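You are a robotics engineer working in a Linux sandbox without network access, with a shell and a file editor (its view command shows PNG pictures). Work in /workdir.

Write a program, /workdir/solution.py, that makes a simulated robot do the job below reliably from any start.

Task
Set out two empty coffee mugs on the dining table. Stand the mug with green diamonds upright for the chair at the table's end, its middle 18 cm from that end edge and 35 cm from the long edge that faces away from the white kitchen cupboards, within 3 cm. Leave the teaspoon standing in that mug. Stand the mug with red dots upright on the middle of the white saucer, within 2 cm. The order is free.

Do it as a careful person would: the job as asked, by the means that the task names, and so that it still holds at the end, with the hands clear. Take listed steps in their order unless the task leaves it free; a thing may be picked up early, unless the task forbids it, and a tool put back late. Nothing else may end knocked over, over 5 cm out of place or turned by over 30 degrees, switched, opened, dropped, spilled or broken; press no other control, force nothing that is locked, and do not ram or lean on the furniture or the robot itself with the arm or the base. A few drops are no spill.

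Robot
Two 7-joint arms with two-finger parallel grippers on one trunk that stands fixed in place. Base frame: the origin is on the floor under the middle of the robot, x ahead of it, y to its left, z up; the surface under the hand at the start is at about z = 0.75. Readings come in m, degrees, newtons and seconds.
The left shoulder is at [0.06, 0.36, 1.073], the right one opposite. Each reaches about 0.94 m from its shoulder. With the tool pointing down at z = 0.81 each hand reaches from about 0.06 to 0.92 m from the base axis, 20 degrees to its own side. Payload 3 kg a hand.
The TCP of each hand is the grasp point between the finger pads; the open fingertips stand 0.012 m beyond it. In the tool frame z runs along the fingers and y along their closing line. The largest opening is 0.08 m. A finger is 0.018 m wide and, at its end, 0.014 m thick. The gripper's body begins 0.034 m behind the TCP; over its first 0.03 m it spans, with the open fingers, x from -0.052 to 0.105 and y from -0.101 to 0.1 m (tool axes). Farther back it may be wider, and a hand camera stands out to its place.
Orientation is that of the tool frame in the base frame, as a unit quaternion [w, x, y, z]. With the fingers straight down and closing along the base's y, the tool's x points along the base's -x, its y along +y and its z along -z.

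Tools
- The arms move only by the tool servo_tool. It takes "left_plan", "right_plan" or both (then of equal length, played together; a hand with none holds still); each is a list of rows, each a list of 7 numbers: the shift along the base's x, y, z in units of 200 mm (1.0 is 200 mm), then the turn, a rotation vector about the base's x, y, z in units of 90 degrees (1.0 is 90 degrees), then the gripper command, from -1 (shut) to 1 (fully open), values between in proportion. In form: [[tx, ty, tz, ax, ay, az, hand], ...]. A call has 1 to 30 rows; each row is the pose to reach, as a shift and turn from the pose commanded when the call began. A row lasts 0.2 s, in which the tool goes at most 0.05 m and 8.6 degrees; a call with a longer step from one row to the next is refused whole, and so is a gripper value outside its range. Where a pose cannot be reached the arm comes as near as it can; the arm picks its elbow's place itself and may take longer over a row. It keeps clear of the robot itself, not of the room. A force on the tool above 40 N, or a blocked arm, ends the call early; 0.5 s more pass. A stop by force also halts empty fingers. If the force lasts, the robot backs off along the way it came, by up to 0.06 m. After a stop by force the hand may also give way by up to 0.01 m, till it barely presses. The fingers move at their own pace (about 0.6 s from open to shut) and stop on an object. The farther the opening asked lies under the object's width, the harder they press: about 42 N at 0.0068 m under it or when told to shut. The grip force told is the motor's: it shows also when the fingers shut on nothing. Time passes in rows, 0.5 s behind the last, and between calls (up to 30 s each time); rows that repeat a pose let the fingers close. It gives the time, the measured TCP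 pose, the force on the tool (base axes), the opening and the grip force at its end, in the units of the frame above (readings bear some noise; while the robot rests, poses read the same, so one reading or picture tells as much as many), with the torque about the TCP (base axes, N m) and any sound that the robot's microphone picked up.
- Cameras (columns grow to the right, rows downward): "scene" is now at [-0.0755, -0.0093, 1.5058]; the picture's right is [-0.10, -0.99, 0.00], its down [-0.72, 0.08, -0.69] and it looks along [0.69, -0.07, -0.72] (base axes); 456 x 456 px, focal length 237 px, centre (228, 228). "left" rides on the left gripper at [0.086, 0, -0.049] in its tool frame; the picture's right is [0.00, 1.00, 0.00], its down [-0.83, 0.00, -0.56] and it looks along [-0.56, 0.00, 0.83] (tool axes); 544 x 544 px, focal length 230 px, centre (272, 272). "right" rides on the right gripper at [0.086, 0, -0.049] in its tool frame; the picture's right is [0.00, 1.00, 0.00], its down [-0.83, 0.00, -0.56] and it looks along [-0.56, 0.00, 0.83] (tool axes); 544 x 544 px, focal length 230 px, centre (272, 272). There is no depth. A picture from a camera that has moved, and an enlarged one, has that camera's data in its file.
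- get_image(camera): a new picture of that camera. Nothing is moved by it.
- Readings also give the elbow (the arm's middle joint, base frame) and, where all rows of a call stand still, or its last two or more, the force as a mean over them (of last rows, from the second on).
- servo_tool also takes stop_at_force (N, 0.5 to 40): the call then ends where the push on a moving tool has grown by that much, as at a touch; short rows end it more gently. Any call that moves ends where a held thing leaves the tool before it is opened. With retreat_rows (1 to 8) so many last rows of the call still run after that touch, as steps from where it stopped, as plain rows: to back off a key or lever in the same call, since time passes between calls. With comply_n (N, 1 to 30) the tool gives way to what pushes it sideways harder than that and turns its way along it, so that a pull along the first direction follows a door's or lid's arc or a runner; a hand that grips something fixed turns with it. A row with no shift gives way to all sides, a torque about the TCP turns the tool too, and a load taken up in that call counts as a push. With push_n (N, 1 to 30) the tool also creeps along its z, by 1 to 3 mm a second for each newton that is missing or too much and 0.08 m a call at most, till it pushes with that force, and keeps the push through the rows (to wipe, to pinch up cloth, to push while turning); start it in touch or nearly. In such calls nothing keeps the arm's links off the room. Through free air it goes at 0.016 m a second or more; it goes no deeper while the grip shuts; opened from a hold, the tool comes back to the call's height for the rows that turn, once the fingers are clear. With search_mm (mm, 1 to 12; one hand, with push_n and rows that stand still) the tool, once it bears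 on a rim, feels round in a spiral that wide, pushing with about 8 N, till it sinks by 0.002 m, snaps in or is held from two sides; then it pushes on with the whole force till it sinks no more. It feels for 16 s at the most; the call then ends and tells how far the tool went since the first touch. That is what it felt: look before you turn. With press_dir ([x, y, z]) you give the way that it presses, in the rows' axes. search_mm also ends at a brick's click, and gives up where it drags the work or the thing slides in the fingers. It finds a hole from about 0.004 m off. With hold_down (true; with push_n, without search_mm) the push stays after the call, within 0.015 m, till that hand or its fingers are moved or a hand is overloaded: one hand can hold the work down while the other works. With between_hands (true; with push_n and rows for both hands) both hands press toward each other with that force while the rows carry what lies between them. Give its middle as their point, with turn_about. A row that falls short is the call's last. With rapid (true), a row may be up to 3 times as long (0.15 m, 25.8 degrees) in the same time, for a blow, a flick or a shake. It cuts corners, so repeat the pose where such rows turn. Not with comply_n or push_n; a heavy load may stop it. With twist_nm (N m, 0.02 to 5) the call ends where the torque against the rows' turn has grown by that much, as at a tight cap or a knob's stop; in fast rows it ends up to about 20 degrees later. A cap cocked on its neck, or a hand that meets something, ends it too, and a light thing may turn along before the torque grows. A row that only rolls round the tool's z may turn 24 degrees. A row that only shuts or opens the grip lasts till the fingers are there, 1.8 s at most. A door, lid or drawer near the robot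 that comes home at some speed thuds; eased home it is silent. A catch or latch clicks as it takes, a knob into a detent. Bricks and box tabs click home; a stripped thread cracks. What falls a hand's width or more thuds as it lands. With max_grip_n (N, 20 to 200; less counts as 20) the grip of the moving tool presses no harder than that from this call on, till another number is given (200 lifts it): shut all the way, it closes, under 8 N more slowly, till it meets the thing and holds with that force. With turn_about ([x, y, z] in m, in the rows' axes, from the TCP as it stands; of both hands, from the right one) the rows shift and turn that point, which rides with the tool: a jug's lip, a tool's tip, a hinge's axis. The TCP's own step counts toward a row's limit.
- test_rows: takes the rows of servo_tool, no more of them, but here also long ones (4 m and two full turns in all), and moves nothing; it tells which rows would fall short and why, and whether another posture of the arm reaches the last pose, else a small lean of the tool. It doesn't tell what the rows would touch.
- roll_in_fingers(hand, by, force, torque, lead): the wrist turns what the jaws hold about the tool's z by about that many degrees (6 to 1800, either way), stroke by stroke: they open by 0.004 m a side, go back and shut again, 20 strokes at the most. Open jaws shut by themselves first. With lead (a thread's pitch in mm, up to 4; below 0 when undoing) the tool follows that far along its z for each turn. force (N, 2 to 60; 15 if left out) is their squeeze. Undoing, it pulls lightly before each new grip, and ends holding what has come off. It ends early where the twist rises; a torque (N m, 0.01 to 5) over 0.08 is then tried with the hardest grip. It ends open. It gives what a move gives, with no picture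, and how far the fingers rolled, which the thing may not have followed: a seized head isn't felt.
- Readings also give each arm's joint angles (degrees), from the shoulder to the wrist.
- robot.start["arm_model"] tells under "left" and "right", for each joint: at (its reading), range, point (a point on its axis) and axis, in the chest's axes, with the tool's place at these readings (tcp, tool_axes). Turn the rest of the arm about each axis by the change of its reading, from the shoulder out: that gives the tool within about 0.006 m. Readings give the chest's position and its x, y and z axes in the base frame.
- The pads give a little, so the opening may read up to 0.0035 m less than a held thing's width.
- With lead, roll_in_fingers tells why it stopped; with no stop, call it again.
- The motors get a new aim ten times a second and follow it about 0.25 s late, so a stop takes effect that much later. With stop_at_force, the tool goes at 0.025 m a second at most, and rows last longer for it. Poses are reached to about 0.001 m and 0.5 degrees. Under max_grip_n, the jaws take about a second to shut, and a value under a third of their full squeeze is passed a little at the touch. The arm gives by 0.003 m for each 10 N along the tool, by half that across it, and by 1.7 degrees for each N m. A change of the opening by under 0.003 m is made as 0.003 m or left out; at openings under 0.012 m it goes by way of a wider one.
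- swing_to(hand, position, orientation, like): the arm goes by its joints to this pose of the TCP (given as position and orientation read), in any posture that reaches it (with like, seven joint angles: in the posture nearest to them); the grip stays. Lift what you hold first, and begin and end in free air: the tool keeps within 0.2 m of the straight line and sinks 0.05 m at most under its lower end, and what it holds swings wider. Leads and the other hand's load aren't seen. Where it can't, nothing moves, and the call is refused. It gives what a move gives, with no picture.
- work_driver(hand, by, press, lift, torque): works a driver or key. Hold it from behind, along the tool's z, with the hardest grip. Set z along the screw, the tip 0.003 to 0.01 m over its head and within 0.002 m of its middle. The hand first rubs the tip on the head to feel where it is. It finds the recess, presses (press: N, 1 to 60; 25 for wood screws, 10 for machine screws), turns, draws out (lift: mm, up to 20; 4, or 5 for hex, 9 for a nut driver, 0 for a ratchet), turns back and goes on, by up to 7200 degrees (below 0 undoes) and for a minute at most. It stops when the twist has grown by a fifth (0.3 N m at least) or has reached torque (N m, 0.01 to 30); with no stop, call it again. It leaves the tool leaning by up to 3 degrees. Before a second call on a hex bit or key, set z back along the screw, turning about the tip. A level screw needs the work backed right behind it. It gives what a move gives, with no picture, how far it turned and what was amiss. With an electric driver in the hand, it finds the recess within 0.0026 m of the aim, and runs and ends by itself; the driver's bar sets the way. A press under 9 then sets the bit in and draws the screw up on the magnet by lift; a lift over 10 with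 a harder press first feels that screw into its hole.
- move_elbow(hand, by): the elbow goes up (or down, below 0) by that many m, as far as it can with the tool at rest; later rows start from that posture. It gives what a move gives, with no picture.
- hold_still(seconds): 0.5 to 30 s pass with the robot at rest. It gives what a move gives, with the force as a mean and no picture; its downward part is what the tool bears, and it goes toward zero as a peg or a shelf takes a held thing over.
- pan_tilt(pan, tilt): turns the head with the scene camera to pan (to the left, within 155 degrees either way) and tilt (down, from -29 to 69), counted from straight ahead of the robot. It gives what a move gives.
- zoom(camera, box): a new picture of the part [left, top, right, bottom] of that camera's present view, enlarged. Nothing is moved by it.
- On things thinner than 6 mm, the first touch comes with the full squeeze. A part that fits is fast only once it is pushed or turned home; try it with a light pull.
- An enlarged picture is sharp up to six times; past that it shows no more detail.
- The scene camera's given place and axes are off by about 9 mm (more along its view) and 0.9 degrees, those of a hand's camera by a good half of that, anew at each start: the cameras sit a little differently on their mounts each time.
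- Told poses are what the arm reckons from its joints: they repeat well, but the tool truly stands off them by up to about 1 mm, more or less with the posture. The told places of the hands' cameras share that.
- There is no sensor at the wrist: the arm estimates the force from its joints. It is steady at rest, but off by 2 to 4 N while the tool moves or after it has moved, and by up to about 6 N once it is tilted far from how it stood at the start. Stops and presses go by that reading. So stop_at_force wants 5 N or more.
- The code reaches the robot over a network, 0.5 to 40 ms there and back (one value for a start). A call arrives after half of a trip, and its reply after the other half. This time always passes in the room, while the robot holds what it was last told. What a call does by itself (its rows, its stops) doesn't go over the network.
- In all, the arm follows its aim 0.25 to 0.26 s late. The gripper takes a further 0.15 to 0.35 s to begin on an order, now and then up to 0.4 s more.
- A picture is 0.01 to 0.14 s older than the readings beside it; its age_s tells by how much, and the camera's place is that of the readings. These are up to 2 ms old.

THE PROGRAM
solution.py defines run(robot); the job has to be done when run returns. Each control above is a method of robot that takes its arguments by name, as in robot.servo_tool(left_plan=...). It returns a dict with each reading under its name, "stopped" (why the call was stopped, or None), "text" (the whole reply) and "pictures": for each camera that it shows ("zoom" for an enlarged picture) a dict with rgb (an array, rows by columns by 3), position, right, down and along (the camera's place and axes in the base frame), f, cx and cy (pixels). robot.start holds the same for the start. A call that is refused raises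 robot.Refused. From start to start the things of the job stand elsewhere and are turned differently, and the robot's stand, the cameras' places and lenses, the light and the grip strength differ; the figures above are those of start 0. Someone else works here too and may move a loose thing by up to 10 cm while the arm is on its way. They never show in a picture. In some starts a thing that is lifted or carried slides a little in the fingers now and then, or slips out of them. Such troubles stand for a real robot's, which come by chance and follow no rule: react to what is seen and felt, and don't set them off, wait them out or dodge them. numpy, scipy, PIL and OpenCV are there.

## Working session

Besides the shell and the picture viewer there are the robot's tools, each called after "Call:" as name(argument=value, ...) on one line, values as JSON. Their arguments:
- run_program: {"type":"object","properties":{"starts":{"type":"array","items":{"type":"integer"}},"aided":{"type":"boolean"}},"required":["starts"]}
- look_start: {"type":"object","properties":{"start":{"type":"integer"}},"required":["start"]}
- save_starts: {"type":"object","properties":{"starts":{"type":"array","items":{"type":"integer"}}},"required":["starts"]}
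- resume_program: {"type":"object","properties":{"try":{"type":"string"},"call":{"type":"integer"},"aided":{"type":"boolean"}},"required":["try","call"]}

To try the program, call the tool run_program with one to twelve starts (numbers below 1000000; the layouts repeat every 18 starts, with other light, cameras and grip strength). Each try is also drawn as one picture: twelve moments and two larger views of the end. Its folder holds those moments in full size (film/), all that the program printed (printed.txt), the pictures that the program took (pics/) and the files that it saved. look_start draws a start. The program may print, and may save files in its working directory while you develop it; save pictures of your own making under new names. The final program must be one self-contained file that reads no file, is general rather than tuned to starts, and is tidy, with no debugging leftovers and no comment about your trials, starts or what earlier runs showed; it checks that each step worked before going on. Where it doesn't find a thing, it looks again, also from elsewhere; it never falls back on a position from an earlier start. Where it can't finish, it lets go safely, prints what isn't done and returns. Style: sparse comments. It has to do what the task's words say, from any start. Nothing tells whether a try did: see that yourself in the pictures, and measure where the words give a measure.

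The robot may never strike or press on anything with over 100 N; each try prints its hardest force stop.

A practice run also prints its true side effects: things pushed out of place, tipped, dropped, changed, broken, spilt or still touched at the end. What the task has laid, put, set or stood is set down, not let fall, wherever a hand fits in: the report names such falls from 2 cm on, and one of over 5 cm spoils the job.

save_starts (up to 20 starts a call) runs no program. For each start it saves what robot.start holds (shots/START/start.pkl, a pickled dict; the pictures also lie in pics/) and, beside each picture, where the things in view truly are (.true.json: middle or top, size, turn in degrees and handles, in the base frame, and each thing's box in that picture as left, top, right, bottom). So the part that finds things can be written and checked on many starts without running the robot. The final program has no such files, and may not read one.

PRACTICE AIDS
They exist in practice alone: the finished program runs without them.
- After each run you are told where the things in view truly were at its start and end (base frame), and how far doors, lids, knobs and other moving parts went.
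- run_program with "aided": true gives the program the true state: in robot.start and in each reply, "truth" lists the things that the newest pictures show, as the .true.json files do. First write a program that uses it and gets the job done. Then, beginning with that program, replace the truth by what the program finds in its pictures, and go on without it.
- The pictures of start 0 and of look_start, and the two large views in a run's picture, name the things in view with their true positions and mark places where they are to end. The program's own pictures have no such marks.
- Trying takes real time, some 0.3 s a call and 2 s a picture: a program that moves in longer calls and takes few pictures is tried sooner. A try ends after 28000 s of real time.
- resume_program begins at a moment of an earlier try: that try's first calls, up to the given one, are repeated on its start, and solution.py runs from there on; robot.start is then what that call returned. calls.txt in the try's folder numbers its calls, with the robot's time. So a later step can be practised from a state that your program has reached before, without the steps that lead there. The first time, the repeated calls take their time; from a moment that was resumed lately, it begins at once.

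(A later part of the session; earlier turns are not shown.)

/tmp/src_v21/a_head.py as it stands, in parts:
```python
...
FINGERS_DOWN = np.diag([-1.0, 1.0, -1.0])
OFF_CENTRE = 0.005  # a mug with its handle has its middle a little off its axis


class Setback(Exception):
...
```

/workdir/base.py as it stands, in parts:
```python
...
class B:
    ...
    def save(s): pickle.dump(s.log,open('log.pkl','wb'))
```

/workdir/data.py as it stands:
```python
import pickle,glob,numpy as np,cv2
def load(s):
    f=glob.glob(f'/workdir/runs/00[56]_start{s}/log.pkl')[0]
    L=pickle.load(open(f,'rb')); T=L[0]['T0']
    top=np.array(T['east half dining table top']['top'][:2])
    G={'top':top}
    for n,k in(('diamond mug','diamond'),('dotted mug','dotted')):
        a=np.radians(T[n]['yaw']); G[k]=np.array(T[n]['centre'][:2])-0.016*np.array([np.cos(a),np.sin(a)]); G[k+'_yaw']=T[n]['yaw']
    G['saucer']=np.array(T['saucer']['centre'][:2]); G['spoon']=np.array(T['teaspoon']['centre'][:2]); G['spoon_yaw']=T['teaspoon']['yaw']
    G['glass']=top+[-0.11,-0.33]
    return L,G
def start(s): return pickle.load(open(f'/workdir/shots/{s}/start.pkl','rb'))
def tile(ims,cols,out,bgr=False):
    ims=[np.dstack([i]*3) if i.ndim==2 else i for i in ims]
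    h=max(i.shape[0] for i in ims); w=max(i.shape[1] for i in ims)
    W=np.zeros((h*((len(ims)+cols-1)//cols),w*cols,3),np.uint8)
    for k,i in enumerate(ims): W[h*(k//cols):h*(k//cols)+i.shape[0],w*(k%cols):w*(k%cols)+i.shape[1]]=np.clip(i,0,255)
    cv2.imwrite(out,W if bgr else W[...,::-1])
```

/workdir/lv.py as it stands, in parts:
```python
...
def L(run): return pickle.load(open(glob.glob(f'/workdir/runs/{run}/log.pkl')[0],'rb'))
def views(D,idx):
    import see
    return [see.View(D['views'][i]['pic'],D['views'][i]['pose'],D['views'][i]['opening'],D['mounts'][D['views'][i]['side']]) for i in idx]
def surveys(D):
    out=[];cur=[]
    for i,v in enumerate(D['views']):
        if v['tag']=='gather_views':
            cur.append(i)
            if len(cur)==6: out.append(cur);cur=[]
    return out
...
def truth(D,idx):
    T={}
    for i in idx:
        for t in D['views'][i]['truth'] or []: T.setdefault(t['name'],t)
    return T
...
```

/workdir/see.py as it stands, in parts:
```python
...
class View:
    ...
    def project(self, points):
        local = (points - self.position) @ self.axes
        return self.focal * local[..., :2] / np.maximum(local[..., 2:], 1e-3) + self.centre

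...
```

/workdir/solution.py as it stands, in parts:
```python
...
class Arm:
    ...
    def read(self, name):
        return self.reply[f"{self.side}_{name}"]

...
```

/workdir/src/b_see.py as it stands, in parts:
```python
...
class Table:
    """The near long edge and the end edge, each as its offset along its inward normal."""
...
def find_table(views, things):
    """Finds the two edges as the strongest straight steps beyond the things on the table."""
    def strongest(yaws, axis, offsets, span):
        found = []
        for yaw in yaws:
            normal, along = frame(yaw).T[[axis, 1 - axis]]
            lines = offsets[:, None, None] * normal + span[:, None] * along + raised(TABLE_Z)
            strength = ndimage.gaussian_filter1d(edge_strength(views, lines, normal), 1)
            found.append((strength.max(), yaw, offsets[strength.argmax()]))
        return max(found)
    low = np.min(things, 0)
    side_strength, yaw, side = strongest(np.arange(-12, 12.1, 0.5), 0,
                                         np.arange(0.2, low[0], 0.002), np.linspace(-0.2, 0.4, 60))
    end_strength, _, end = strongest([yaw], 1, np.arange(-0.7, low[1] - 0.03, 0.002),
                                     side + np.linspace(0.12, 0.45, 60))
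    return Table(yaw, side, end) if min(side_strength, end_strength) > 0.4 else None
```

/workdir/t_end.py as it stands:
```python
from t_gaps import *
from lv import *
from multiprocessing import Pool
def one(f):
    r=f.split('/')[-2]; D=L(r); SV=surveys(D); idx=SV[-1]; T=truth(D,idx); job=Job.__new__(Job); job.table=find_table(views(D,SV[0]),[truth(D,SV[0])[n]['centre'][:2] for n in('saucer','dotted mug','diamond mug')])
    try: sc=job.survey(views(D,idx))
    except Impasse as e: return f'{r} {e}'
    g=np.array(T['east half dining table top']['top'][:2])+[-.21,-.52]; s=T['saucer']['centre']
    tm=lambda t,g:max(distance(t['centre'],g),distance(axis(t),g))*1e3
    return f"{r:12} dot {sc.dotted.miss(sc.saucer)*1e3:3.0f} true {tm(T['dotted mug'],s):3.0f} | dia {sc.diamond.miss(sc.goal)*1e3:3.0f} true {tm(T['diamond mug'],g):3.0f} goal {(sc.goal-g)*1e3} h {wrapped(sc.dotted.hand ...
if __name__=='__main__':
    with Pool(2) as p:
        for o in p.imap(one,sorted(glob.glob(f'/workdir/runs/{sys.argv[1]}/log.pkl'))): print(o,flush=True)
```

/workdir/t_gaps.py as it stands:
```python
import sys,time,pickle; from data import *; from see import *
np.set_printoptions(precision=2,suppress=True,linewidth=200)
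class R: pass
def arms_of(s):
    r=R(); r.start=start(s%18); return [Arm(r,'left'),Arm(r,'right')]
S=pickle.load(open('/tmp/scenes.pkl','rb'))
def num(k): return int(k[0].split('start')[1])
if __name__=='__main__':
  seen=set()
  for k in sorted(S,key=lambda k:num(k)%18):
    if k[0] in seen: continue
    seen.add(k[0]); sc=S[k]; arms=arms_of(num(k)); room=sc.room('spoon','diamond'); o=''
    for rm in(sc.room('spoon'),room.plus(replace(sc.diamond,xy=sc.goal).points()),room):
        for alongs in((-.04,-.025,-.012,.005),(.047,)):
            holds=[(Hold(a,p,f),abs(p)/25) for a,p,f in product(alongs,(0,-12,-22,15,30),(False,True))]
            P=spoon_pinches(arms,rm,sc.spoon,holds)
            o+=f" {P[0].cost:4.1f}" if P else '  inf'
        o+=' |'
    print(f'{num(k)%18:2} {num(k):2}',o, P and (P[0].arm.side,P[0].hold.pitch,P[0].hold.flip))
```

Call:
run_program(starts=[200,201,202,203,204,205,206,207,208])

```text
start 200: the program ran to its end; ended at 361 s after 172 calls; force stops 0; side effects: none; picture: runs/022_start200/film.png
truly, at the start (base frame, m): diamond mug middle [0.525, -0.129, 0.794], turned 0.0 degrees; east half dining table top top [0.96, 0.35, 0.75], turned -90.0 degrees; teaspoon middle [0.67, 0.029, 0.757], turned -46.0 degrees; dotted mug middle [0.687, 0.243, 0.794], turned 90.0 degrees; saucer middle [0.478, 0.092, 0.761], turned 41.0 degrees; kitchen scale tare button middle [0.814, 0.145, 0.769], slid to -0.0 (shut 0.0, open 0.002); drinking glass middle [0.85, 0.02, 0.795], turned -90.0 degrees
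truly, at the end (base frame, m): diamond mug middle [0.765, -0.173, 0.794], turned -2.0 degrees; east half dining table top top [0.96, 0.35, 0.75], turned -90.0 degrees; teaspoon middle [0.734, -0.146, 0.823], turned -61.0 degrees; dotted mug middle [0.478, 0.099, 0.802], turned 85.0 degrees; saucer middle [0.478, 0.092, 0.761], turned 41.0 degrees; drinking glass middle [0.75, 0.5, 0.795], turned -90.0 degrees
truly, parts that move: kitchen scale tare button slides from 0 (shut) to 2 (open) mm: -0 at the start, -0 to -0 on the way, -0 at the end; soda maker head slides from 0 (shut) to 52 (open) mm: 0.2 at the start, 0.2 to 0.2 on the way, 0.2 at the end; candle lighter igniter slides from 0 (shut) to 3 (open) mm: -0 at the start, -0 to -0 on the way, -0 at the end; candle lighter gas slider slides from 0 (shut) to 12 (open) mm: 0 at the start, 0 to 0 on the way, 0 at the end; soda maker gas button slides from 0 (shut) to 8 (open) mm: -0 at the start, -0 to -0 on the way, -0 at the end
Done.

start 201: the program ran to its end; ended at 548 s after 251 calls; force stops 0; side effects: none; picture: runs/022_start201/film.png
truly, at the start (base frame, m): diamond mug middle [0.663, -0.161, 0.794], turned 0.0 degrees; east half dining table top top [0.96, 0.3, 0.75], turned -90.0 degrees; teaspoon middle [0.77, -0.077, 0.757], turned 80.0 degrees; dotted mug middle [0.703, 0.086, 0.794], turned 90.0 degrees; saucer middle [0.483, 0.064, 0.761], turned 140.0 degrees; kitchen scale tare button middle [0.814, 0.095, 0.769], slid to -0.0 (shut 0.0, open 0.002)
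truly, at the end (base frame, m): diamond mug middle [0.765, -0.222, 0.794], turned -14.0 degrees; east half dining table top top [0.96, 0.3, 0.75], turned -90.0 degrees; teaspoon middle [0.735, -0.192, 0.823], turned -60.0 degrees; dotted mug middle [0.487, 0.072, 0.802], turned 86.0 degrees; saucer middle [0.483, 0.064, 0.761], turned 140.0 degrees; drinking glass middle [0.75, 0.45, 0.795], turned -90.0 degrees; candle lighter igniter middle [0.749, 0.622, 0.889], slid to -0.0 (shut 0.0, open 0.003)
truly, parts that move: kitchen scale tare button slides from 0 (shut) to 2 (open) mm: -0 at the start, -0 to -0 on the way, -0 at the end; candle lighter gas slider slides from 0 (shut) to 12 (open) mm: 0 at the start, 0 to 0 on the way, 0 at the end; candle lighter igniter slides from 0 (shut) to 3 (open) mm: -0 at the start, -0 to -0 on the way, -0 at the end; soda maker head slides from 0 (shut) to 52 (open) mm: 0.2 at the start, 0.2 to 0.2 on the way, 0.2 at the end; soda maker gas button slides from 0 (shut) to 8 (open) mm: -0 at the start, -0 to -0 on the way, -0 at the end
Looking again: the mug is not where it was seen
Done.

start 202: the program ran to its end; ended at 508 s after 251 calls; force stops 0; side effects: none; picture: runs/022_start202/film.png
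truly, at the start (base frame, m): diamond mug middle [0.544, -0.145, 0.794], turned 0.0 degrees; east half dining table top top [0.96, 0.3, 0.75], turned -90.0 degrees; teaspoon middle [0.745, -0.056, 0.757], turned 96.0 degrees; dotted mug middle [0.738, 0.131, 0.794], turned 90.0 degrees; saucer middle [0.535, 0.027, 0.761], turned 14.0 degrees; kitchen scale tare button middle [0.814, 0.095, 0.769], slid to -0.0 (shut 0.0, open 0.002); drinking glass middle [0.75, 0.45, 0.795], turned -90.0 degrees; kitchen scale middle [0.9, 0.15, 0.759], turned -90.0 degrees; drinking glass middle [0.85, -0.03, 0.795], turned -90.0 degrees; spruce mug middle [0.902, 0.416, 0.794], turned -120.0 degrees
truly, at the end (base frame, m): diamond mug middle [0.772, -0.22, 0.794], turned 0.0 degrees; east half dining table top top [0.96, 0.3, 0.75], turned -90.0 degrees; teaspoon middle [0.741, -0.194, 0.823], turned -58.0 degrees; dotted mug middle [0.529, 0.036, 0.802], turned 86.0 degrees; saucer middle [0.535, 0.027, 0.761], turned 14.0 degrees; drinking glass middle [0.75, 0.45, 0.795], turned -90.0 degrees
truly, parts that move: kitchen scale tare button slides from 0 (shut) to 2 (open) mm: -0 at the start, -0 to -0 on the way, -0 at the end; candle lighter gas slider slides from 0 (shut) to 12 (open) mm: 0 at the start, 0 to 0 on the way, 0 at the end; candle lighter igniter slides from 0 (shut) to 3 (open) mm: -0 at the start, -0 to -0 on the way, -0 at the end; soda maker head slides from 0 (shut) to 52 (open) mm: 0.2 at the start, 0.2 to 0.2 on the way, 0.2 at the end; coffee mill crank turns from 0 (shut) to 360 (open) degrees: 0 at the start, 0 to 0 on the way, 0 at the end; soda maker gas button slides from 0 (shut) to 8 (open) mm: -0 at the start, -0 to -0 on the way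, -0 at the end
Looking again: the mug is not where it was seen
Done.

start 203: the program ran to its end; ended at 189 s after 112 calls; force stops 0; side effects: none; picture: runs/022_start203/film.png
truly, at the start (base frame, m): diamond mug middle [0.629, -0.252, 0.794], turned 0.0 degrees; east half dining table top top [0.91, 0.3, 0.75], turned -90.0 degrees; teaspoon middle [0.642, -0.051, 0.757], turned -77.0 degrees; dotted mug middle [0.688, 0.158, 0.794], turned 90.0 degrees; saucer middle [0.412, 0.058, 0.761], turned 178.0 degrees; kitchen scale tare button middle [0.764, 0.095, 0.769], slid to -0.0 (shut 0.0, open 0.002); drinking glass middle [0.8, -0.03, 0.795], turned -90.0 degrees; kitchen scale middle [0.85, 0.15, 0.759], turned -90.0 degrees; drinking glass middle [0.7, 0.45, 0.795], turned -90.0 degrees; soda maker head middle [0.994, -0.06, 1.047], slid to 0.0002 (shut 0.0, open 0.052)
truly, at the end (base frame, m): diamond mug middle [0.718, -0.219, 0.794], turned -1.0 degrees; east half dining table top top [0.91, 0.3, 0.75], turned -90.0 degrees; teaspoon middle [0.697, -0.191, 0.823], turned -80.0 degrees; dotted mug middle [0.414, 0.068, 0.802], turned 90.0 degrees; saucer middle [0.412, 0.058, 0.761], turned 178.0 degrees; drinking glass middle [0.7, 0.45, 0.795], turned -90.0 degrees; candle lighter igniter middle [0.699, 0.622, 0.889], slid to -0.0 (shut 0.0, open 0.003); candle lighter gas slider middle [0.68, 0.619, 0.842], slid to 0.0 (shut 0.0, open 0.012)
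truly, parts that move: kitchen scale tare button slides from 0 (shut) to 2 (open) mm: -0 at the start, -0 to -0 on the way, -0 at the end; soda maker head slides from 0 (shut) to 52 (open) mm: 0.2 at the start, 0.2 to 0.2 on the way, 0.2 at the end; candle lighter igniter slides from 0 (shut) to 3 (open) mm: -0 at the start, -0 to -0 on the way, -0 at the end; candle lighter gas slider slides from 0 (shut) to 12 (open) mm: 0 at the start, 0 to 0 on the way, 0 at the end; soda maker gas button slides from 0 (shut) to 8 (open) mm: -0 at the start, -0 to -0 on the way, -0 at the end
Done.

start 204: the program ran to its end; ended at 374 s after 204 calls; force stops 0; side effects: none; picture: runs/022_start204/film.png
truly, at the start (base frame, m): diamond mug middle [0.61, -0.125, 0.794], turned 0.0 degrees; east half dining table top top [0.91, 0.35, 0.75], turned -90.0 degrees; teaspoon middle [0.668, 0.104, 0.757], turned -66.0 degrees; dotted mug middle [0.673, 0.263, 0.794], turned 90.0 degrees; saucer middle [0.501, 0.264, 0.761], turned 31.0 degrees; drinking glass middle [0.7, 0.5, 0.795], turned -90.0 degrees; kitchen scale tare button middle [0.764, 0.145, 0.769], slid to -0.0 (shut 0.0, open 0.002); candle lighter igniter middle [0.699, 0.672, 0.889], slid to -0.0 (shut 0.0, open 0.003)
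truly, at the end (base frame, m): diamond mug middle [0.716, -0.174, 0.794], turned -6.0 degrees; east half dining table top top [0.91, 0.35, 0.75], turned -90.0 degrees; teaspoon middle [0.685, -0.146, 0.823], turned -76.0 degrees; dotted mug middle [0.499, 0.272, 0.802], turned 91.0 degrees; saucer middle [0.501, 0.264, 0.761], turned 31.0 degrees; drinking glass middle [0.7, 0.5, 0.795], turned -90.0 degrees
truly, parts that move: kitchen scale tare button slides from 0 (shut) to 2 (open) mm: -0 at the start, -0 to -0 on the way, -0 at the end; candle lighter igniter slides from 0 (shut) to 3 (open) mm: -0 at the start, -0 to -0 on the way, -0 at the end; candle lighter gas slider slides from 0 (shut) to 12 (open) mm: 0 at the start, 0 to 0 on the way, 0 at the end; soda maker head slides from 0 (shut) to 52 (open) mm: 0.2 at the start, 0.2 to 0.2 on the way, 0.2 at the end
Looking again: stopped in row 4 (right hand): the held thing left the tool; the commanded pose is now the measured one
Done.

start 205: the program ran to its end; ended at 324 s after 186 calls; force stops 0; side effects: none; picture: runs/022_start205/film.png
truly, at the start (base frame, m): diamond mug middle [0.5, -0.09, 0.794], turned 0.0 degrees; east half dining table top top [1.01, 0.35, 0.75], turned -90.0 degrees; teaspoon middle [0.742, 0.056, 0.757], turned -91.0 degrees; dotted mug middle [0.763, 0.243, 0.794], turned 90.0 degrees; saucer middle [0.584, 0.142, 0.761], turned -55.0 degrees
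truly, at the end (base frame, m): diamond mug middle [0.813, -0.165, 0.794], turned -5.0 degrees; east half dining table top top [1.01, 0.35, 0.75], turned -90.0 degrees; teaspoon middle [0.803, -0.134, 0.823], turned -106.0 degrees; dotted mug middle [0.588, 0.152, 0.802], turned 82.0 degrees; saucer middle [0.584, 0.142, 0.761], turned -55.0 degrees
truly, parts that move: candle lighter igniter slides from 0 (shut) to 3 (open) mm: -0 at the start, -0 to -0 on the way, -0 at the end; candle lighter gas slider slides from 0 (shut) to 12 (open) mm: 0 at the start, 0 to 0 on the way, 0 at the end; kitchen scale tare button slides from 0 (shut) to 2 (open) mm: -0 at the start, -0 to -0 on the way, -0 at the end; soda maker head slides from 0 (shut) to 52 (open) mm: 0.2 at the start, 0.2 to 0.2 on the way, 0.2 at the end; soda maker gas button slides from 0 (shut) to 8 (open) mm: -0 at the start, -0 to -0 on the way, -0 at the end
Done.

start 206: the program ran to its end; ended at 396 s after 223 calls; force stops 0; side effects: none; picture: runs/022_start206/film.png
truly, at the start (base frame, m): diamond mug middle [0.52, -0.05, 0.794], turned 0.0 degrees; east half dining table top top [0.91, 0.3, 0.75], turned -90.0 degrees; teaspoon middle [0.619, -0.059, 0.757], turned 82.0 degrees; dotted mug middle [0.681, 0.094, 0.794], turned 90.0 degrees; saucer middle [0.488, 0.125, 0.761], turned 19.0 degrees; drinking glass middle [0.7, 0.45, 0.795], turned -90.0 degrees; candle lighter igniter middle [0.699, 0.622, 0.889], slid to -0.0 (shut 0.0, open 0.003); kitchen scale tare button middle [0.764, 0.095, 0.769], slid to -0.0 (shut 0.0, open 0.002); candle lighter gas slider middle [0.68, 0.619, 0.842], slid to 0.0 (shut 0.0, open 0.012); spruce mug middle [0.852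, 0.416, 0.794], turned -120.0 degrees; kitchen scale middle [0.85, 0.15, 0.759], turned -90.0 degrees; candle lighter middle [0.717, 0.574, 0.817], turned -70.0 degrees
truly, at the end (base frame, m): diamond mug middle [0.722, -0.225, 0.794], turned 5.0 degrees; east half dining table top top [0.91, 0.3, 0.75], turned -90.0 degrees; teaspoon middle [0.691, -0.202, 0.822], turned -46.0 degrees; dotted mug middle [0.482, 0.135, 0.802], turned 93.0 degrees; saucer middle [0.488, 0.125, 0.761], turned 19.0 degrees; drinking glass middle [0.7, 0.45, 0.795], turned -90.0 degrees; candle lighter igniter middle [0.699, 0.622, 0.889], slid to -0.0 (shut 0.0, open 0.003); candle lighter gas slider middle [0.68, 0.619, 0.842], slid to 0.0 (shut 0.0, open 0.012)
truly, parts that move: candle lighter igniter slides from 0 (shut) to 3 (open) mm: -0 at the start, -0 to -0 on the way, -0 at the end; kitchen scale tare button slides from 0 (shut) to 2 (open) mm: -0 at the start, -0 to -0 on the way, -0 at the end; candle lighter gas slider slides from 0 (shut) to 12 (open) mm: 0 at the start, 0 to 0 on the way, 0 at the end; soda maker head slides from 0 (shut) to 52 (open) mm: 0.2 at the start, 0.2 to 0.2 on the way, 0.2 at the end; soda maker gas button slides from 0 (shut) to 8 (open) mm: -0 at the start, -0 to -0 on the way, -0 at the end
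Looking again: the mug is not where it was seen
Looking again: stopped in row 5 (right hand): the held thing left the tool; the commanded pose is now the measured one
Done.

start 207: the program ran to its end; ended at 519 s after 231 calls; force stops 0; side effects: none; picture: runs/022_start207/film.png
truly, at the start (base frame, m): diamond mug middle [0.695, -0.079, 0.794], turned 0.0 degrees; east half dining table top top [1.01, 0.35, 0.75], turned -90.0 degrees; teaspoon middle [0.819, 0.002, 0.757], turned 77.0 degrees; dotted mug middle [0.754, 0.323, 0.794], turned 90.0 degrees; saucer middle [0.622, 0.091, 0.761], turned -28.0 degrees
truly, at the end (base frame, m): diamond mug middle [0.815, -0.171, 0.794], turned 8.0 degrees; east half dining table top top [1.01, 0.35, 0.75], turned -90.0 degrees; teaspoon middle [0.804, -0.144, 0.823], turned -98.0 degrees; dotted mug middle [0.624, 0.101, 0.802], turned 82.0 degrees; saucer middle [0.622, 0.091, 0.761], turned -28.0 degrees
truly, parts that move: candle lighter igniter slides from 0 (shut) to 3 (open) mm: -0 at the start, -0 to -0 on the way, -0 at the end; candle lighter gas slider slides from 0 (shut) to 12 (open) mm: 0 at the start, 0 to 0 on the way, 0 at the end; kitchen scale tare button slides from 0 (shut) to 2 (open) mm: -0 at the start, -0 to -0 on the way, -0 at the end; soda maker head slides from 0 (shut) to 52 (open) mm: 0.2 at the start, 0.2 to 0.2 on the way, 0.2 at the end
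Done.

start 208: the program ran to its end; ended at 331 s after 157 calls; force stops 0; side effects: none; picture: runs/022_start208/film.png
truly, at the start (base frame, m): diamond mug middle [0.627, -0.265, 0.794], turned 0.0 degrees; east half dining table top top [1.01, 0.25, 0.75], turned -90.0 degrees; teaspoon middle [0.78, -0.08, 0.757], turned -90.0 degrees; dotted mug middle [0.731, 0.145, 0.794], turned 90.0 degrees; saucer middle [0.52, 0.034, 0.761], turned 159.0 degrees; kitchen scale tare button middle [0.864, 0.045, 0.769], slid to -0.0 (shut 0.0, open 0.002); drinking glass middle [0.9, -0.08, 0.795], turned -90.0 degrees; drinking glass middle [0.8, 0.4, 0.795], turned -90.0 degrees; kitchen scale middle [0.95, 0.1, 0.759], turned -90.0 degrees
truly, at the end (base frame, m): diamond mug middle [0.813, -0.272, 0.794], turned -3.0 degrees; east half dining table top top [1.01, 0.25, 0.75], turned -90.0 degrees; teaspoon middle [0.79, -0.243, 0.823], turned -76.0 degrees; dotted mug middle [0.527, 0.042, 0.802], turned 82.0 degrees; saucer middle [0.52, 0.034, 0.761], turned 159.0 degrees
truly, parts that move: kitchen scale tare button slides from 0 (shut) to 2 (open) mm: -0 at the start, -0 to -0 on the way, -0 at the end; candle lighter igniter slides from 0 (shut) to 3 (open) mm: -0 at the start, -0 to -0 on the way, -0 at the end; candle lighter gas slider slides from 0 (shut) to 12 (open) mm: 0 at the start, 0 to 0 on the way, 0 at the end; soda maker head slides from 0 (shut) to 52 (open) mm: 0.2 at the start, 0.2 to 0.2 on the way, 0.2 at the end; soda maker gas button slides from 0 (shut) to 8 (open) mm: -0 at the start, -0 to -0 on the way, -0 at the end
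Done.
```

```bash
cd /workdir && python3 t_end.py '02[01]*'; cat t_tab.py
```

```text
020_start100 dot   9 true  10 | dia  12 true  13 goal [ 5.34 -4.1 ] h -2 1
020_start101 dot  12 true   9 | dia   9 true  13 goal [ 4. -2.] h 2 2
020_start91  dot  10 true  10 | dia  10 true  12 goal [-4.65 -3.05] h 4 0
020_start92  dot   9 true   9 | dia   8 true  13 goal [ 6.54 -0.61] h 2 -1
020_start94  dot  11 true   8 | dia  12 true  14 goal [ 4.07 -4.59] h 2 -3
020_start95  dot  13 true  10 | dia  10 true   9 goal [ 0.26 -0.25] h 19 2
020_start96  dot   8 true   9 | dia   8 true  16 goal [ 6. -4.] h 1 -4
020_start97  dot   9 true  12 | dia  10 true  10 goal [ 0.52 -2.99] h 0 2
020_start98  dot  15 true  11 | dia  11 true  15 goal [6. 0.] h 1 0
021_start102 dot  11 true  13 | dia  10 true  15 goal [ 8. -2.] h 5 -7
021_start103 dot   9 true  10 | dia   9 true  16 goal [ 8. -2.] h -2 1
021_start104 dot   9 true   9 | dia  13 true  10 goal [1.93 2.55] h 2 0
021_start105 dot  11 true   9 | dia   9 true  15 goal [6. 0.] h 1 0
021_start106 dot  13 true   9 | dia   8 true  15 goal [ 6. -2.] h 2 -1
021_start107 dot  11 true  11 | dia   9 true  18 goal [ 8.09 -2.62] h 2 2
021_start90  dot  12 true  12 | dia  10 true  17 goal [ 8.52 -2.63] h 2 -1
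021_start93  dot   9 true  10 | dia  13 true  23 goal [ 8. -2.] h 2 1
021_start99  dot  10 true  10 | dia   9 true  16 goal [ 6.52 -3.04] h 2 -3
from t_see import *
for s in range(18):
    L,G=load(s); S=views(L)[:6]
    T,st=find_table(S,[G['saucer'],G['diamond'],G['dotted']]); print(s,(T.spot(.35,.18)-G['top']-[-.21,-.52])*1e3,T.yaw,np.round(st,2)*100)
```

View /workdir/runs/022_start206/film.png

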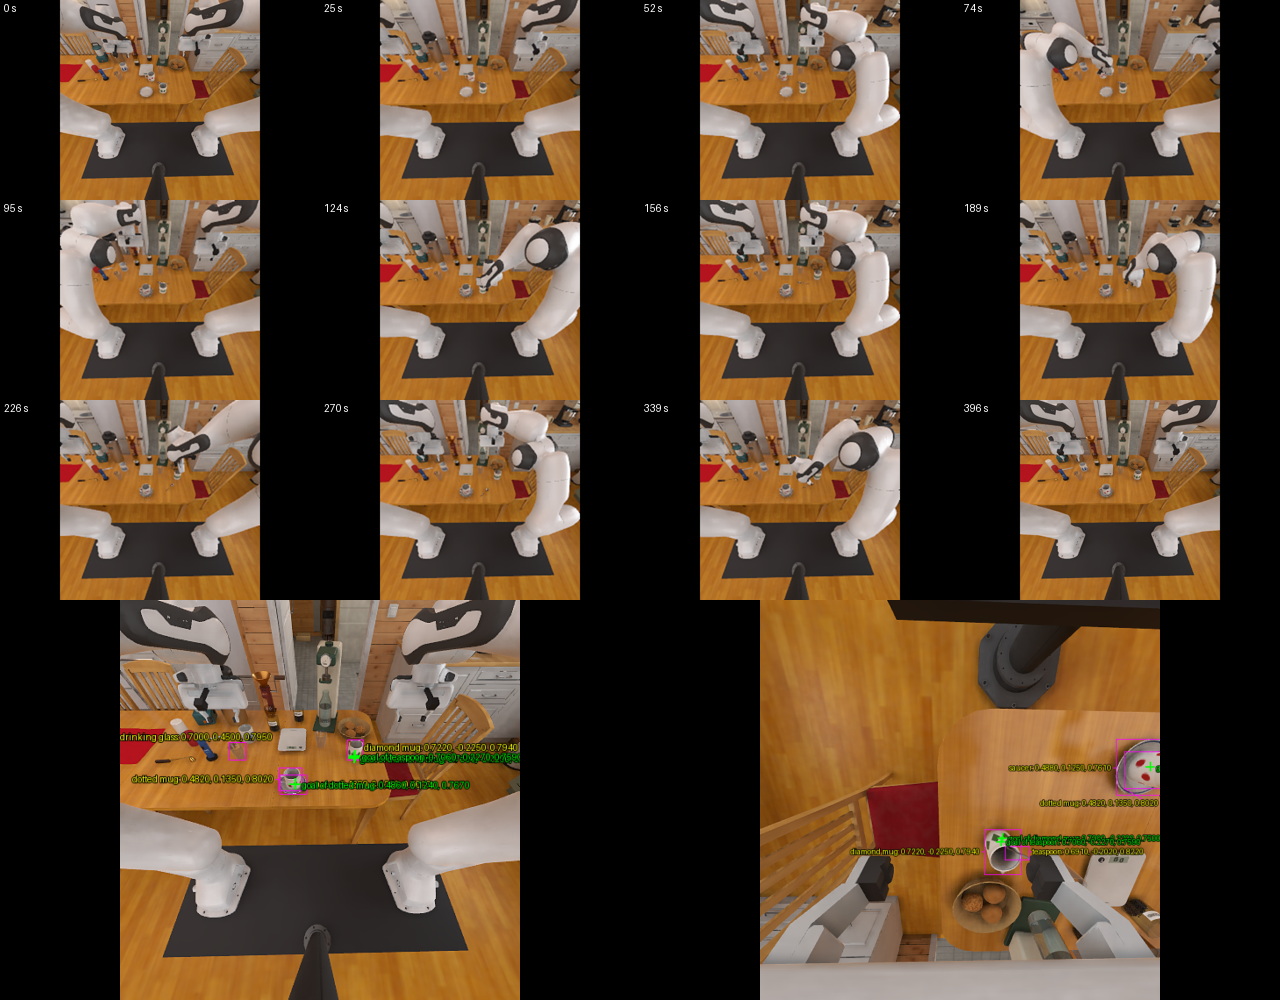

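```bash
cd /workdir && cat > t_ed2.py <<'E'
from lv import *
from see import *
import cv2
from PIL import Image
ims=[]
for r in ('021_start93','021_start102'):
    D=L(r); idx=surveys(D)[0]; T=truth(D,idx); top=np.array(T['east half dining table top']['top']); xe=top[0]-0.56; ye=top[1]-0.70
    row=[]
    for i in (idx[2],idx[5],idx[3]):
        v=views(D,[i])[0]; im=cv2.resize(D['views'][i]['pic']['rgb'],None,fx=4,fy=4,interpolation=cv2.INTER_CUBIC)
        P=np.array([[xe,y,0.75] for y in np.arange(ye,0.6,0.02)]+[[x,ye,0.75] for x in np.arange(xe,xe+0.6,0.02)])
        for p in v.project(P)*4:
            if abs(p).max()<5000: cv2.circle(im,(int(p[0]),int(p[1])),2,(0,255,0),-1)
        c=(v.project(np.array([[xe+0.02,0.3 if i==idx[2] else ye+0.1,0.75]]))*4)[0].astype(int); x0=int(np.clip(c[0]-250,0,2176-500)); y0=int(np.clip(c[1]-200,0,2176-400))
        row.append(im[y0:y0+400,x0:x0+500])
    ims.append(np.hstack(row))
Image.fromarray(np.vstack(ims)).save('/tmp/m.png')
E
python3 t_ed2.py
```

```text
(no output)
```

View /tmp/m.png

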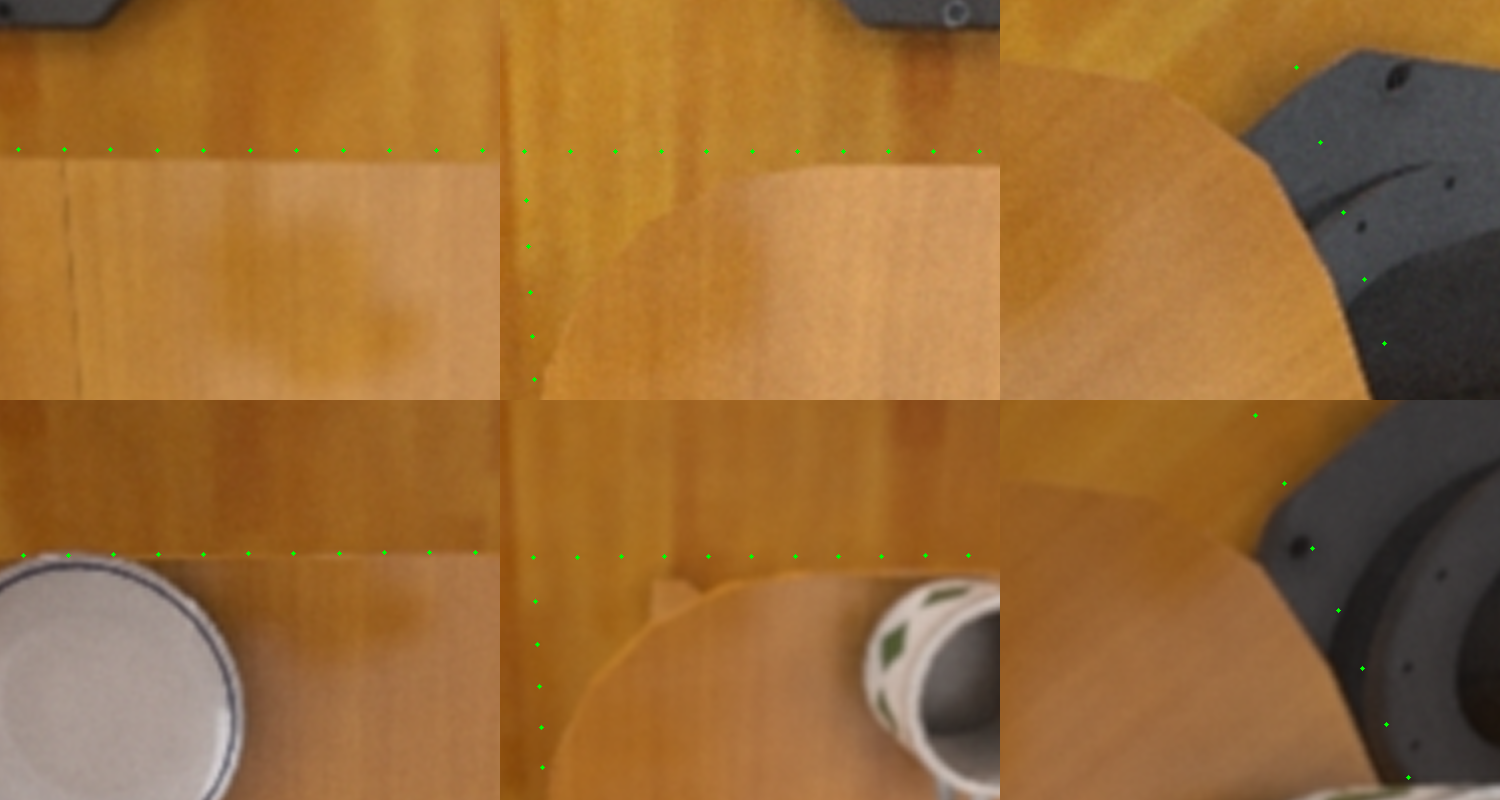

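```bash
cd /workdir && python3 - <<'E'
def sub(p,a,b):
    p='src/'+p; s=open(p).read(); assert s.count(a)==1,(p,a,s.count(a)); open(p,'w').write(s.replace(a,b))
sub('a_head.py','''OFF_CENTRE = 0.005  # a mug with its handle has its middle a little off its axis
''','''OFF_CENTRE = 0.005  # a mug with its handle has its middle a little off its axis
EDGE_INSET = 0.004  # the table's near edge shows a little inside its true place
''')
sub('b_see.py','''    return Table(yaw, side, end) if min''','''    return Table(yaw, side - EDGE_INSET, end) if min''')
E
./build.sh final; awk 'length>100' solution.py; python3 t_end.py '02[01]*' | sed -E 's/.*goal//' | cut -c1-16 | tr '\n' ' '; md5sum solution.py
```

```text
 [ 1.34 -4.03] h  [ 0. -2.] h 2 2  [-8.65 -2.98] h  [ 2.54 -0.57] h  [ 0.07 -4.55] h  [-3.74 -0.19] h  [ 2. -4.] h 1 -  [-3.48 -2.96] h  [2. 0.] h 1 0  [ 4. -2.] h 5 -  [ 4. -2.] h -2   [-2.07  2.52] h  [2. 0.] h 1 0  [ 2. -2.] h 2 -  [ 4.09 -2.59] h  [ 4.52 -2.59] h  [ 4. -2.] h 2 1  [ 2.52 -3.01] h 0b04d84bed111ac45a88db8e8b114a25  solution.py
```

Call:
run_program(starts=[317,318,319,320,321,322,323,324,325])

```text
start 317: the program ran to its end; ended at 342 s after 161 calls; force stops 0; side effects: none; picture: runs/023_start317/film.png
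truly, at the start (base frame, m): diamond mug middle [0.592, -0.181, 0.794], turned 0.0 degrees; east half dining table top top [0.96, 0.3, 0.75], turned -90.0 degrees; teaspoon middle [0.696, -0.113, 0.757], turned 180.0 degrees; dotted mug middle [0.675, 0.032, 0.794], turned 90.0 degrees; saucer middle [0.524, 0.012, 0.761], turned 96.0 degrees
truly, at the end (base frame, m): diamond mug middle [0.759, -0.221, 0.794], turned 1.0 degrees; east half dining table top top [0.96, 0.3, 0.75], turned -90.0 degrees; teaspoon middle [0.739, -0.192, 0.824], turned -79.0 degrees; dotted mug middle [0.529, 0.018, 0.802], turned 82.0 degrees; saucer middle [0.524, 0.012, 0.761], turned 96.0 degrees; drinking glass middle [0.75, 0.45, 0.795], turned -90.0 degrees; candle lighter igniter middle [0.749, 0.622, 0.889], slid to -0.0 (shut 0.0, open 0.003)
truly, parts that move: candle lighter igniter slides from 0 (shut) to 3 (open) mm: -0 at the start, -0 to -0 on the way, -0 at the end; candle lighter gas slider slides from 0 (shut) to 12 (open) mm: 0 at the start, 0 to 0 on the way, 0 at the end; kitchen scale tare button slides from 0 (shut) to 2 (open) mm: -0 at the start, -0 to -0 on the way, -0 at the end; soda maker head slides from 0 (shut) to 52 (open) mm: 0.2 at the start, 0.2 to 0.2 on the way, 0.2 at the end
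Done.

start 318: the program ran to its end; ended at 668 s after 269 calls; force stops 0; side effects: none; picture: runs/023_start318/film.png
truly, at the start (base frame, m): diamond mug middle [0.512, -0.206, 0.794], turned 0.0 degrees; east half dining table top top [1.01, 0.3, 0.75], turned -90.0 degrees; teaspoon middle [0.79, 0.002, 0.757], turned 99.0 degrees; dotted mug middle [0.723, 0.155, 0.794], turned 90.0 degrees; saucer middle [0.521, 0.23, 0.761], turned 119.0 degrees
truly, at the end (base frame, m): diamond mug middle [0.812, -0.221, 0.794], turned 1.0 degrees; east half dining table top top [1.01, 0.3, 0.75], turned -90.0 degrees; teaspoon middle [0.791, -0.193, 0.823], turned -83.0 degrees; dotted mug middle [0.525, 0.236, 0.802], turned 82.0 degrees; saucer middle [0.521, 0.23, 0.761], turned 119.0 degrees
truly, parts that move: candle lighter igniter slides from 0 (shut) to 3 (open) mm: -0 at the start, -0 to -0 on the way, -0 at the end; candle lighter gas slider slides from 0 (shut) to 12 (open) mm: 0 at the start, 0 to 0 on the way, 0 at the end; kitchen scale tare button slides from 0 (shut) to 2 (open) mm: -0 at the start, -0 to -0 on the way, -0 at the end; soda maker head slides from 0 (shut) to 52 (open) mm: 0.2 at the start, 0.2 to 0.2 on the way, 0.2 at the end
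Looking again: the mug is not where it was seen
Looking again: the thing has moved
Looking again: stopped in row 5 (left hand): the held thing left the tool; the commanded pose is now the measured one
Done.

start 319: the program ran to its end; ended at 434 s after 185 calls; force stops 0; side effects: none; picture: runs/023_start319/film.png
truly, at the start (base frame, m): diamond mug middle [0.574, -0.126, 0.794], turned 0.0 degrees; east half dining table top top [0.91, 0.35, 0.75], turned -90.0 degrees; teaspoon middle [0.7, 0.103, 0.757], turned 87.0 degrees; dotted mug middle [0.631, 0.262, 0.794], turned 90.0 degrees; saucer middle [0.481, 0.064, 0.761], turned -170.0 degrees; kitchen scale tare button middle [0.764, 0.145, 0.769], slid to -0.0 (shut 0.0, open 0.002); soda maker head middle [0.994, -0.009, 1.047], slid to 0.0002 (shut 0.0, open 0.052); cardamom bun middle [0.889, -0.177, 0.775]
truly, at the end (base frame, m): diamond mug middle [0.71, -0.173, 0.794], turned 10.0 degrees; east half dining table top top [0.91, 0.35, 0.75], turned -90.0 degrees; teaspoon middle [0.687, -0.203, 0.822], turned 77.0 degrees; dotted mug middle [0.486, 0.072, 0.802], turned 82.0 degrees; saucer middle [0.481, 0.064, 0.761], turned -170.0 degrees; drinking glass middle [0.7, 0.5, 0.795], turned -90.0 degrees
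truly, parts that move: kitchen scale tare button slides from 0 (shut) to 2 (open) mm: -0 at the start, -0 to -0 on the way, -0 at the end; soda maker head slides from 0 (shut) to 52 (open) mm: 0.2 at the start, 0.2 to 0.2 on the way, 0.2 at the end; soda maker gas button slides from 0 (shut) to 8 (open) mm: -0 at the start, -0 to -0 on the way, -0 at the end; candle lighter igniter slides from 0 (shut) to 3 (open) mm: -0 at the start, -0 to -0 on the way, -0 at the end; candle lighter gas slider slides from 0 (shut) to 12 (open) mm: 0 at the start, 0 to 0 on the way, 0 at the end
Done.

start 320: the program ran to its end; ended at 303 s after 173 calls; force stops 0; side effects: none; picture: runs/023_start320/film.png
truly, at the start (base frame, m): diamond mug middle [0.682, -0.16, 0.794], turned 0.0 degrees; east half dining table top top [0.96, 0.3, 0.75], turned -90.0 degrees; teaspoon middle [0.701, 0.088, 0.757], turned -135.0 degrees; dotted mug middle [0.72, 0.277, 0.794], turned 90.0 degrees; saucer middle [0.48, -0.103, 0.761], turned 95.0 degrees
truly, at the end (base frame, m): diamond mug middle [0.76, -0.224, 0.794], turned -4.0 degrees; east half dining table top top [0.96, 0.3, 0.75], turned -90.0 degrees; teaspoon middle [0.739, -0.194, 0.823], turned -80.0 degrees; dotted mug middle [0.483, -0.095, 0.802], turned 83.0 degrees; saucer middle [0.48, -0.103, 0.761], turned 95.0 degrees; drinking glass middle [0.75, 0.45, 0.795], turned -90.0 degrees; candle lighter igniter middle [0.749, 0.622, 0.889], slid to -0.0 (shut 0.0, open 0.003)
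truly, parts that move: candle lighter igniter slides from 0 (shut) to 3 (open) mm: -0 at the start, -0 to -0 on the way, -0 at the end; candle lighter gas slider slides from 0 (shut) to 12 (open) mm: 0 at the start, 0 to 0 on the way, 0 at the end; kitchen scale tare button slides from 0 (shut) to 2 (open) mm: -0 at the start, -0 to -0 on the way, -0 at the end; soda maker head slides from 0 (shut) to 52 (open) mm: 0.2 at the start, 0.2 to 0.2 on the way, 0.2 at the end; soda maker gas button slides from 0 (shut) to 8 (open) mm: -0 at the start, -0 to -0 on the way, -0 at the end
Done.

start 321: the program ran to its end; ended at 272 s after 146 calls; force stops 0; side effects: none; picture: runs/023_start321/film.png
truly, at the start (base frame, m): diamond mug middle [0.57, -0.145, 0.794], turned 0.0 degrees; east half dining table top top [1.01, 0.25, 0.75], turned -90.0 degrees; teaspoon middle [0.761, -0.115, 0.757], turned 171.0 degrees; dotted mug middle [0.748, 0.154, 0.794], turned 90.0 degrees; saucer middle [0.571, 0.059, 0.761], turned 17.0 degrees
truly, at the end (base frame, m): diamond mug middle [0.811, -0.271, 0.794], turned 1.0 degrees; east half dining table top top [1.01, 0.25, 0.75], turned -90.0 degrees; teaspoon middle [0.789, -0.243, 0.823], turned -80.0 degrees; dotted mug middle [0.567, 0.067, 0.802], turned 89.0 degrees; saucer middle [0.571, 0.059, 0.761], turned 17.0 degrees
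truly, parts that move: candle lighter igniter slides from 0 (shut) to 3 (open) mm: -0 at the start, -0 to -0 on the way, -0 at the end; candle lighter gas slider slides from 0 (shut) to 12 (open) mm: 0 at the start, 0 to 0 on the way, 0 at the end; kitchen scale tare button slides from 0 (shut) to 2 (open) mm: -0 at the start, -0 to -0 on the way, -0 at the end; soda maker head slides from 0 (shut) to 52 (open) mm: 0.2 at the start, 0.2 to 0.2 on the way, 0.2 at the end
Done.

start 322: the program ran to its end; ended at 501 s after 243 calls; force stops 0; side effects: none; picture: runs/023_start322/film.png
truly, at the start (base frame, m): diamond mug middle [0.623, -0.266, 0.794], turned 0.0 degrees; east half dining table top top [0.96, 0.25, 0.75], turned -90.0 degrees; teaspoon middle [0.718, -0.047, 0.757], turned 74.0 degrees; dotted mug middle [0.729, 0.11, 0.794], turned 90.0 degrees; saucer middle [0.502, 0.038, 0.761], turned 63.0 degrees
truly, at the end (base frame, m): diamond mug middle [0.763, -0.267, 0.794], turned -1.0 degrees; east half dining table top top [0.96, 0.25, 0.75], turned -90.0 degrees; teaspoon middle [0.751, -0.239, 0.823], turned -102.0 degrees; dotted mug middle [0.5, 0.046, 0.802], turned 88.0 degrees; saucer middle [0.502, 0.038, 0.761], turned 64.0 degrees; drinking glass middle [0.75, 0.4, 0.795], turned -90.0 degrees
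truly, parts that move: candle lighter igniter slides from 0 (shut) to 3 (open) mm: -0 at the start, -0 to -0 on the way, -0 at the end; candle lighter gas slider slides from 0 (shut) to 12 (open) mm: 0 at the start, 0 to 0 on the way, 0 at the end; kitchen scale tare button slides from 0 (shut) to 2 (open) mm: -0 at the start, -0 to -0 on the way, -0 at the end; soda maker head slides from 0 (shut) to 52 (open) mm: 0.2 at the start, 0.2 to 0.2 on the way, 0.2 at the end; soda maker gas button slides from 0 (shut) to 8 (open) mm: -0 at the start, -0 to -0 on the way, -0 at the end
Looking again: the fingers do not hold what they should
Done.

start 323: the program ran to its end; ended at 646 s after 359 calls; force stops 0; side effects: none; picture: runs/023_start323/film.png
truly, at the start (base frame, m): diamond mug middle [0.606, -0.116, 0.794], turned 0.0 degrees; east half dining table top top [0.96, 0.3, 0.75], turned -90.0 degrees; teaspoon middle [0.686, 0.059, 0.757], turned 50.0 degrees; dotted mug middle [0.695, 0.255, 0.794], turned 90.0 degrees; saucer middle [0.528, 0.177, 0.761], turned -9.0 degrees; drinking glass middle [0.75, 0.45, 0.795], turned -90.0 degrees; candle lighter igniter middle [0.749, 0.622, 0.889], slid to -0.0 (shut 0.0, open 0.003)
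truly, at the end (base frame, m): diamond mug middle [0.763, -0.22, 0.794], turned -1.0 degrees; east half dining table top top [0.96, 0.3, 0.75], turned -90.0 degrees; teaspoon middle [0.731, -0.194, 0.823], turned -61.0 degrees; dotted mug middle [0.533, 0.184, 0.802], turned 66.0 degrees; saucer middle [0.528, 0.177, 0.761], turned -9.0 degrees; drinking glass middle [0.75, 0.45, 0.795], turned -90.0 degrees
truly, parts that move: candle lighter igniter slides from 0 (shut) to 3 (open) mm: -0 at the start, -0 to -0 on the way, -0 at the end; candle lighter gas slider slides from 0 (shut) to 12 (open) mm: 0 at the start, 0 to 0 on the way, 0 at the end; kitchen scale tare button slides from 0 (shut) to 2 (open) mm: -0 at the start, -0 to -0 on the way, -0 at the end; soda maker head slides from 0 (shut) to 52 (open) mm: 0.2 at the start, 0.2 to 0.2 on the way, 0.2 at the end
Looking again: the mug is not where it was seen
Done.

start 324: the program ran to its end; ended at 516 s after 213 calls; force stops 0; side effects: none; picture: runs/023_start324/film.png
truly, at the start (base frame, m): diamond mug middle [0.584, -0.192, 0.794], turned 0.0 degrees; east half dining table top top [0.96, 0.35, 0.75], turned -90.0 degrees; teaspoon middle [0.753, -0.03, 0.757], turned -77.0 degrees; dotted mug middle [0.67, 0.207, 0.794], turned 90.0 degrees; saucer middle [0.579, 0.038, 0.761], turned -63.0 degrees; kitchen scale tare button middle [0.814, 0.145, 0.769], slid to -0.0 (shut 0.0, open 0.002); drinking glass middle [0.85, 0.02, 0.795], turned -90.0 degrees; soda maker head middle [1.044, -0.01, 1.047], slid to 0.0002 (shut 0.0, open 0.052); kitchen scale middle [0.9, 0.2, 0.759], turned -90.0 degrees
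truly, at the end (base frame, m): diamond mug middle [0.765, -0.171, 0.794], turned 5.0 degrees; east half dining table top top [0.96, 0.35, 0.75], turned -90.0 degrees; teaspoon middle [0.733, -0.147, 0.823], turned -54.0 degrees; dotted mug middle [0.577, 0.048, 0.802], turned 89.0 degrees; saucer middle [0.579, 0.038, 0.761], turned -63.0 degrees; drinking glass middle [0.75, 0.5, 0.795], turned -90.0 degrees
truly, parts that move: kitchen scale tare button slides from 0 (shut) to 2 (open) mm: -0 at the start, -0 to -0 on the way, -0 at the end; soda maker head slides from 0 (shut) to 52 (open) mm: 0.2 at the start, 0.2 to 0.2 on the way, 0.2 at the end; candle lighter igniter slides from 0 (shut) to 3 (open) mm: -0 at the start, -0 to -0 on the way, -0 at the end; candle lighter gas slider slides from 0 (shut) to 12 (open) mm: 0 at the start, 0 to 0 on the way, 0 at the end; soda maker gas button slides from 0 (shut) to 8 (open) mm: -0 at the start, -0 to -0 on the way, -0 at the end
Done.

start 325: the program ran to its end; ended at 334 s after 168 calls; force stops 0; side effects: none; picture: runs/023_start325/film.png
truly, at the start (base frame, m): diamond mug middle [0.461, -0.18, 0.794], turned 0.0 degrees; east half dining table top top [0.96, 0.25, 0.75], turned -90.0 degrees; teaspoon middle [0.683, -0.079, 0.757], turned -35.0 degrees; dotted mug middle [0.708, 0.046, 0.794], turned 90.0 degrees; saucer middle [0.508, -0.003, 0.761], turned -123.0 degrees
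truly, at the end (base frame, m): diamond mug middle [0.749, -0.271, 0.794], turned 2.0 degrees; east half dining table top top [0.96, 0.25, 0.75], turned -90.0 degrees; teaspoon middle [0.719, -0.244, 0.823], turned -54.0 degrees; dotted mug middle [0.507, 0.008, 0.802], turned 89.0 degrees; saucer middle [0.508, -0.003, 0.761], turned -123.0 degrees; drinking glass middle [0.75, 0.4, 0.795], turned -90.0 degrees
truly, parts that move: candle lighter igniter slides from 0 (shut) to 3 (open) mm: -0 at the start, -0 to -0 on the way, -0 at the end; candle lighter gas slider slides from 0 (shut) to 12 (open) mm: 0 at the start, 0 to 0 on the way, 0 at the end; kitchen scale tare button slides from 0 (shut) to 2 (open) mm: -0 at the start, -0 to -0 on the way, -0 at the end; soda maker head slides from 0 (shut) to 52 (open) mm: 0.2 at the start, 0.2 to 0.2 on the way, 0.2 at the end
Looking again: the mug is not where it was seen
Done.
```

```bash
cd /workdir && ls runs/023_start323 && head -30 runs/023_start323/calls.txt | cut -c1-220; ls runs/023_start323/pics | wc -l;  ls runs/023_start323/pics | head -8
```

```text
calls.txt
film
film.png
pics
printed.txt
solution.py
1 1.1 s servo_tool
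2 2.3 s servo_tool
3 4.4 s servo_tool
4 4.4 s get_image
5 6.5 s servo_tool
6 6.6 s get_image
7 8.3 s servo_tool
8 8.3 s get_image
9 10.6 s servo_tool
10 10.6 s get_image
11 12.8 s servo_tool
12 12.8 s get_image
13 14.9 s servo_tool
14 15.0 s get_image
15 22.9 s servo_tool
16 25.5 s servo_tool
17 25.5 s get_image
18 28.4 s servo_tool
19 28.4 s get_image
20 30.1 s servo_tool
21 32.0 s servo_tool
22 33.8 s servo_tool
23 35.9 s servo_tool
24 35.9 s get_image
25 38.0 s servo_tool
26 38.0 s get_image
27 39.8 s servo_tool
28 39.8 s get_image
29 42.2 s servo_tool
30 42.2 s get_image
222
000_left.json
000_left.png
000_right.json
000_right.png
000_scene.json
000_scene.png
004_left.json
004_left.png
```

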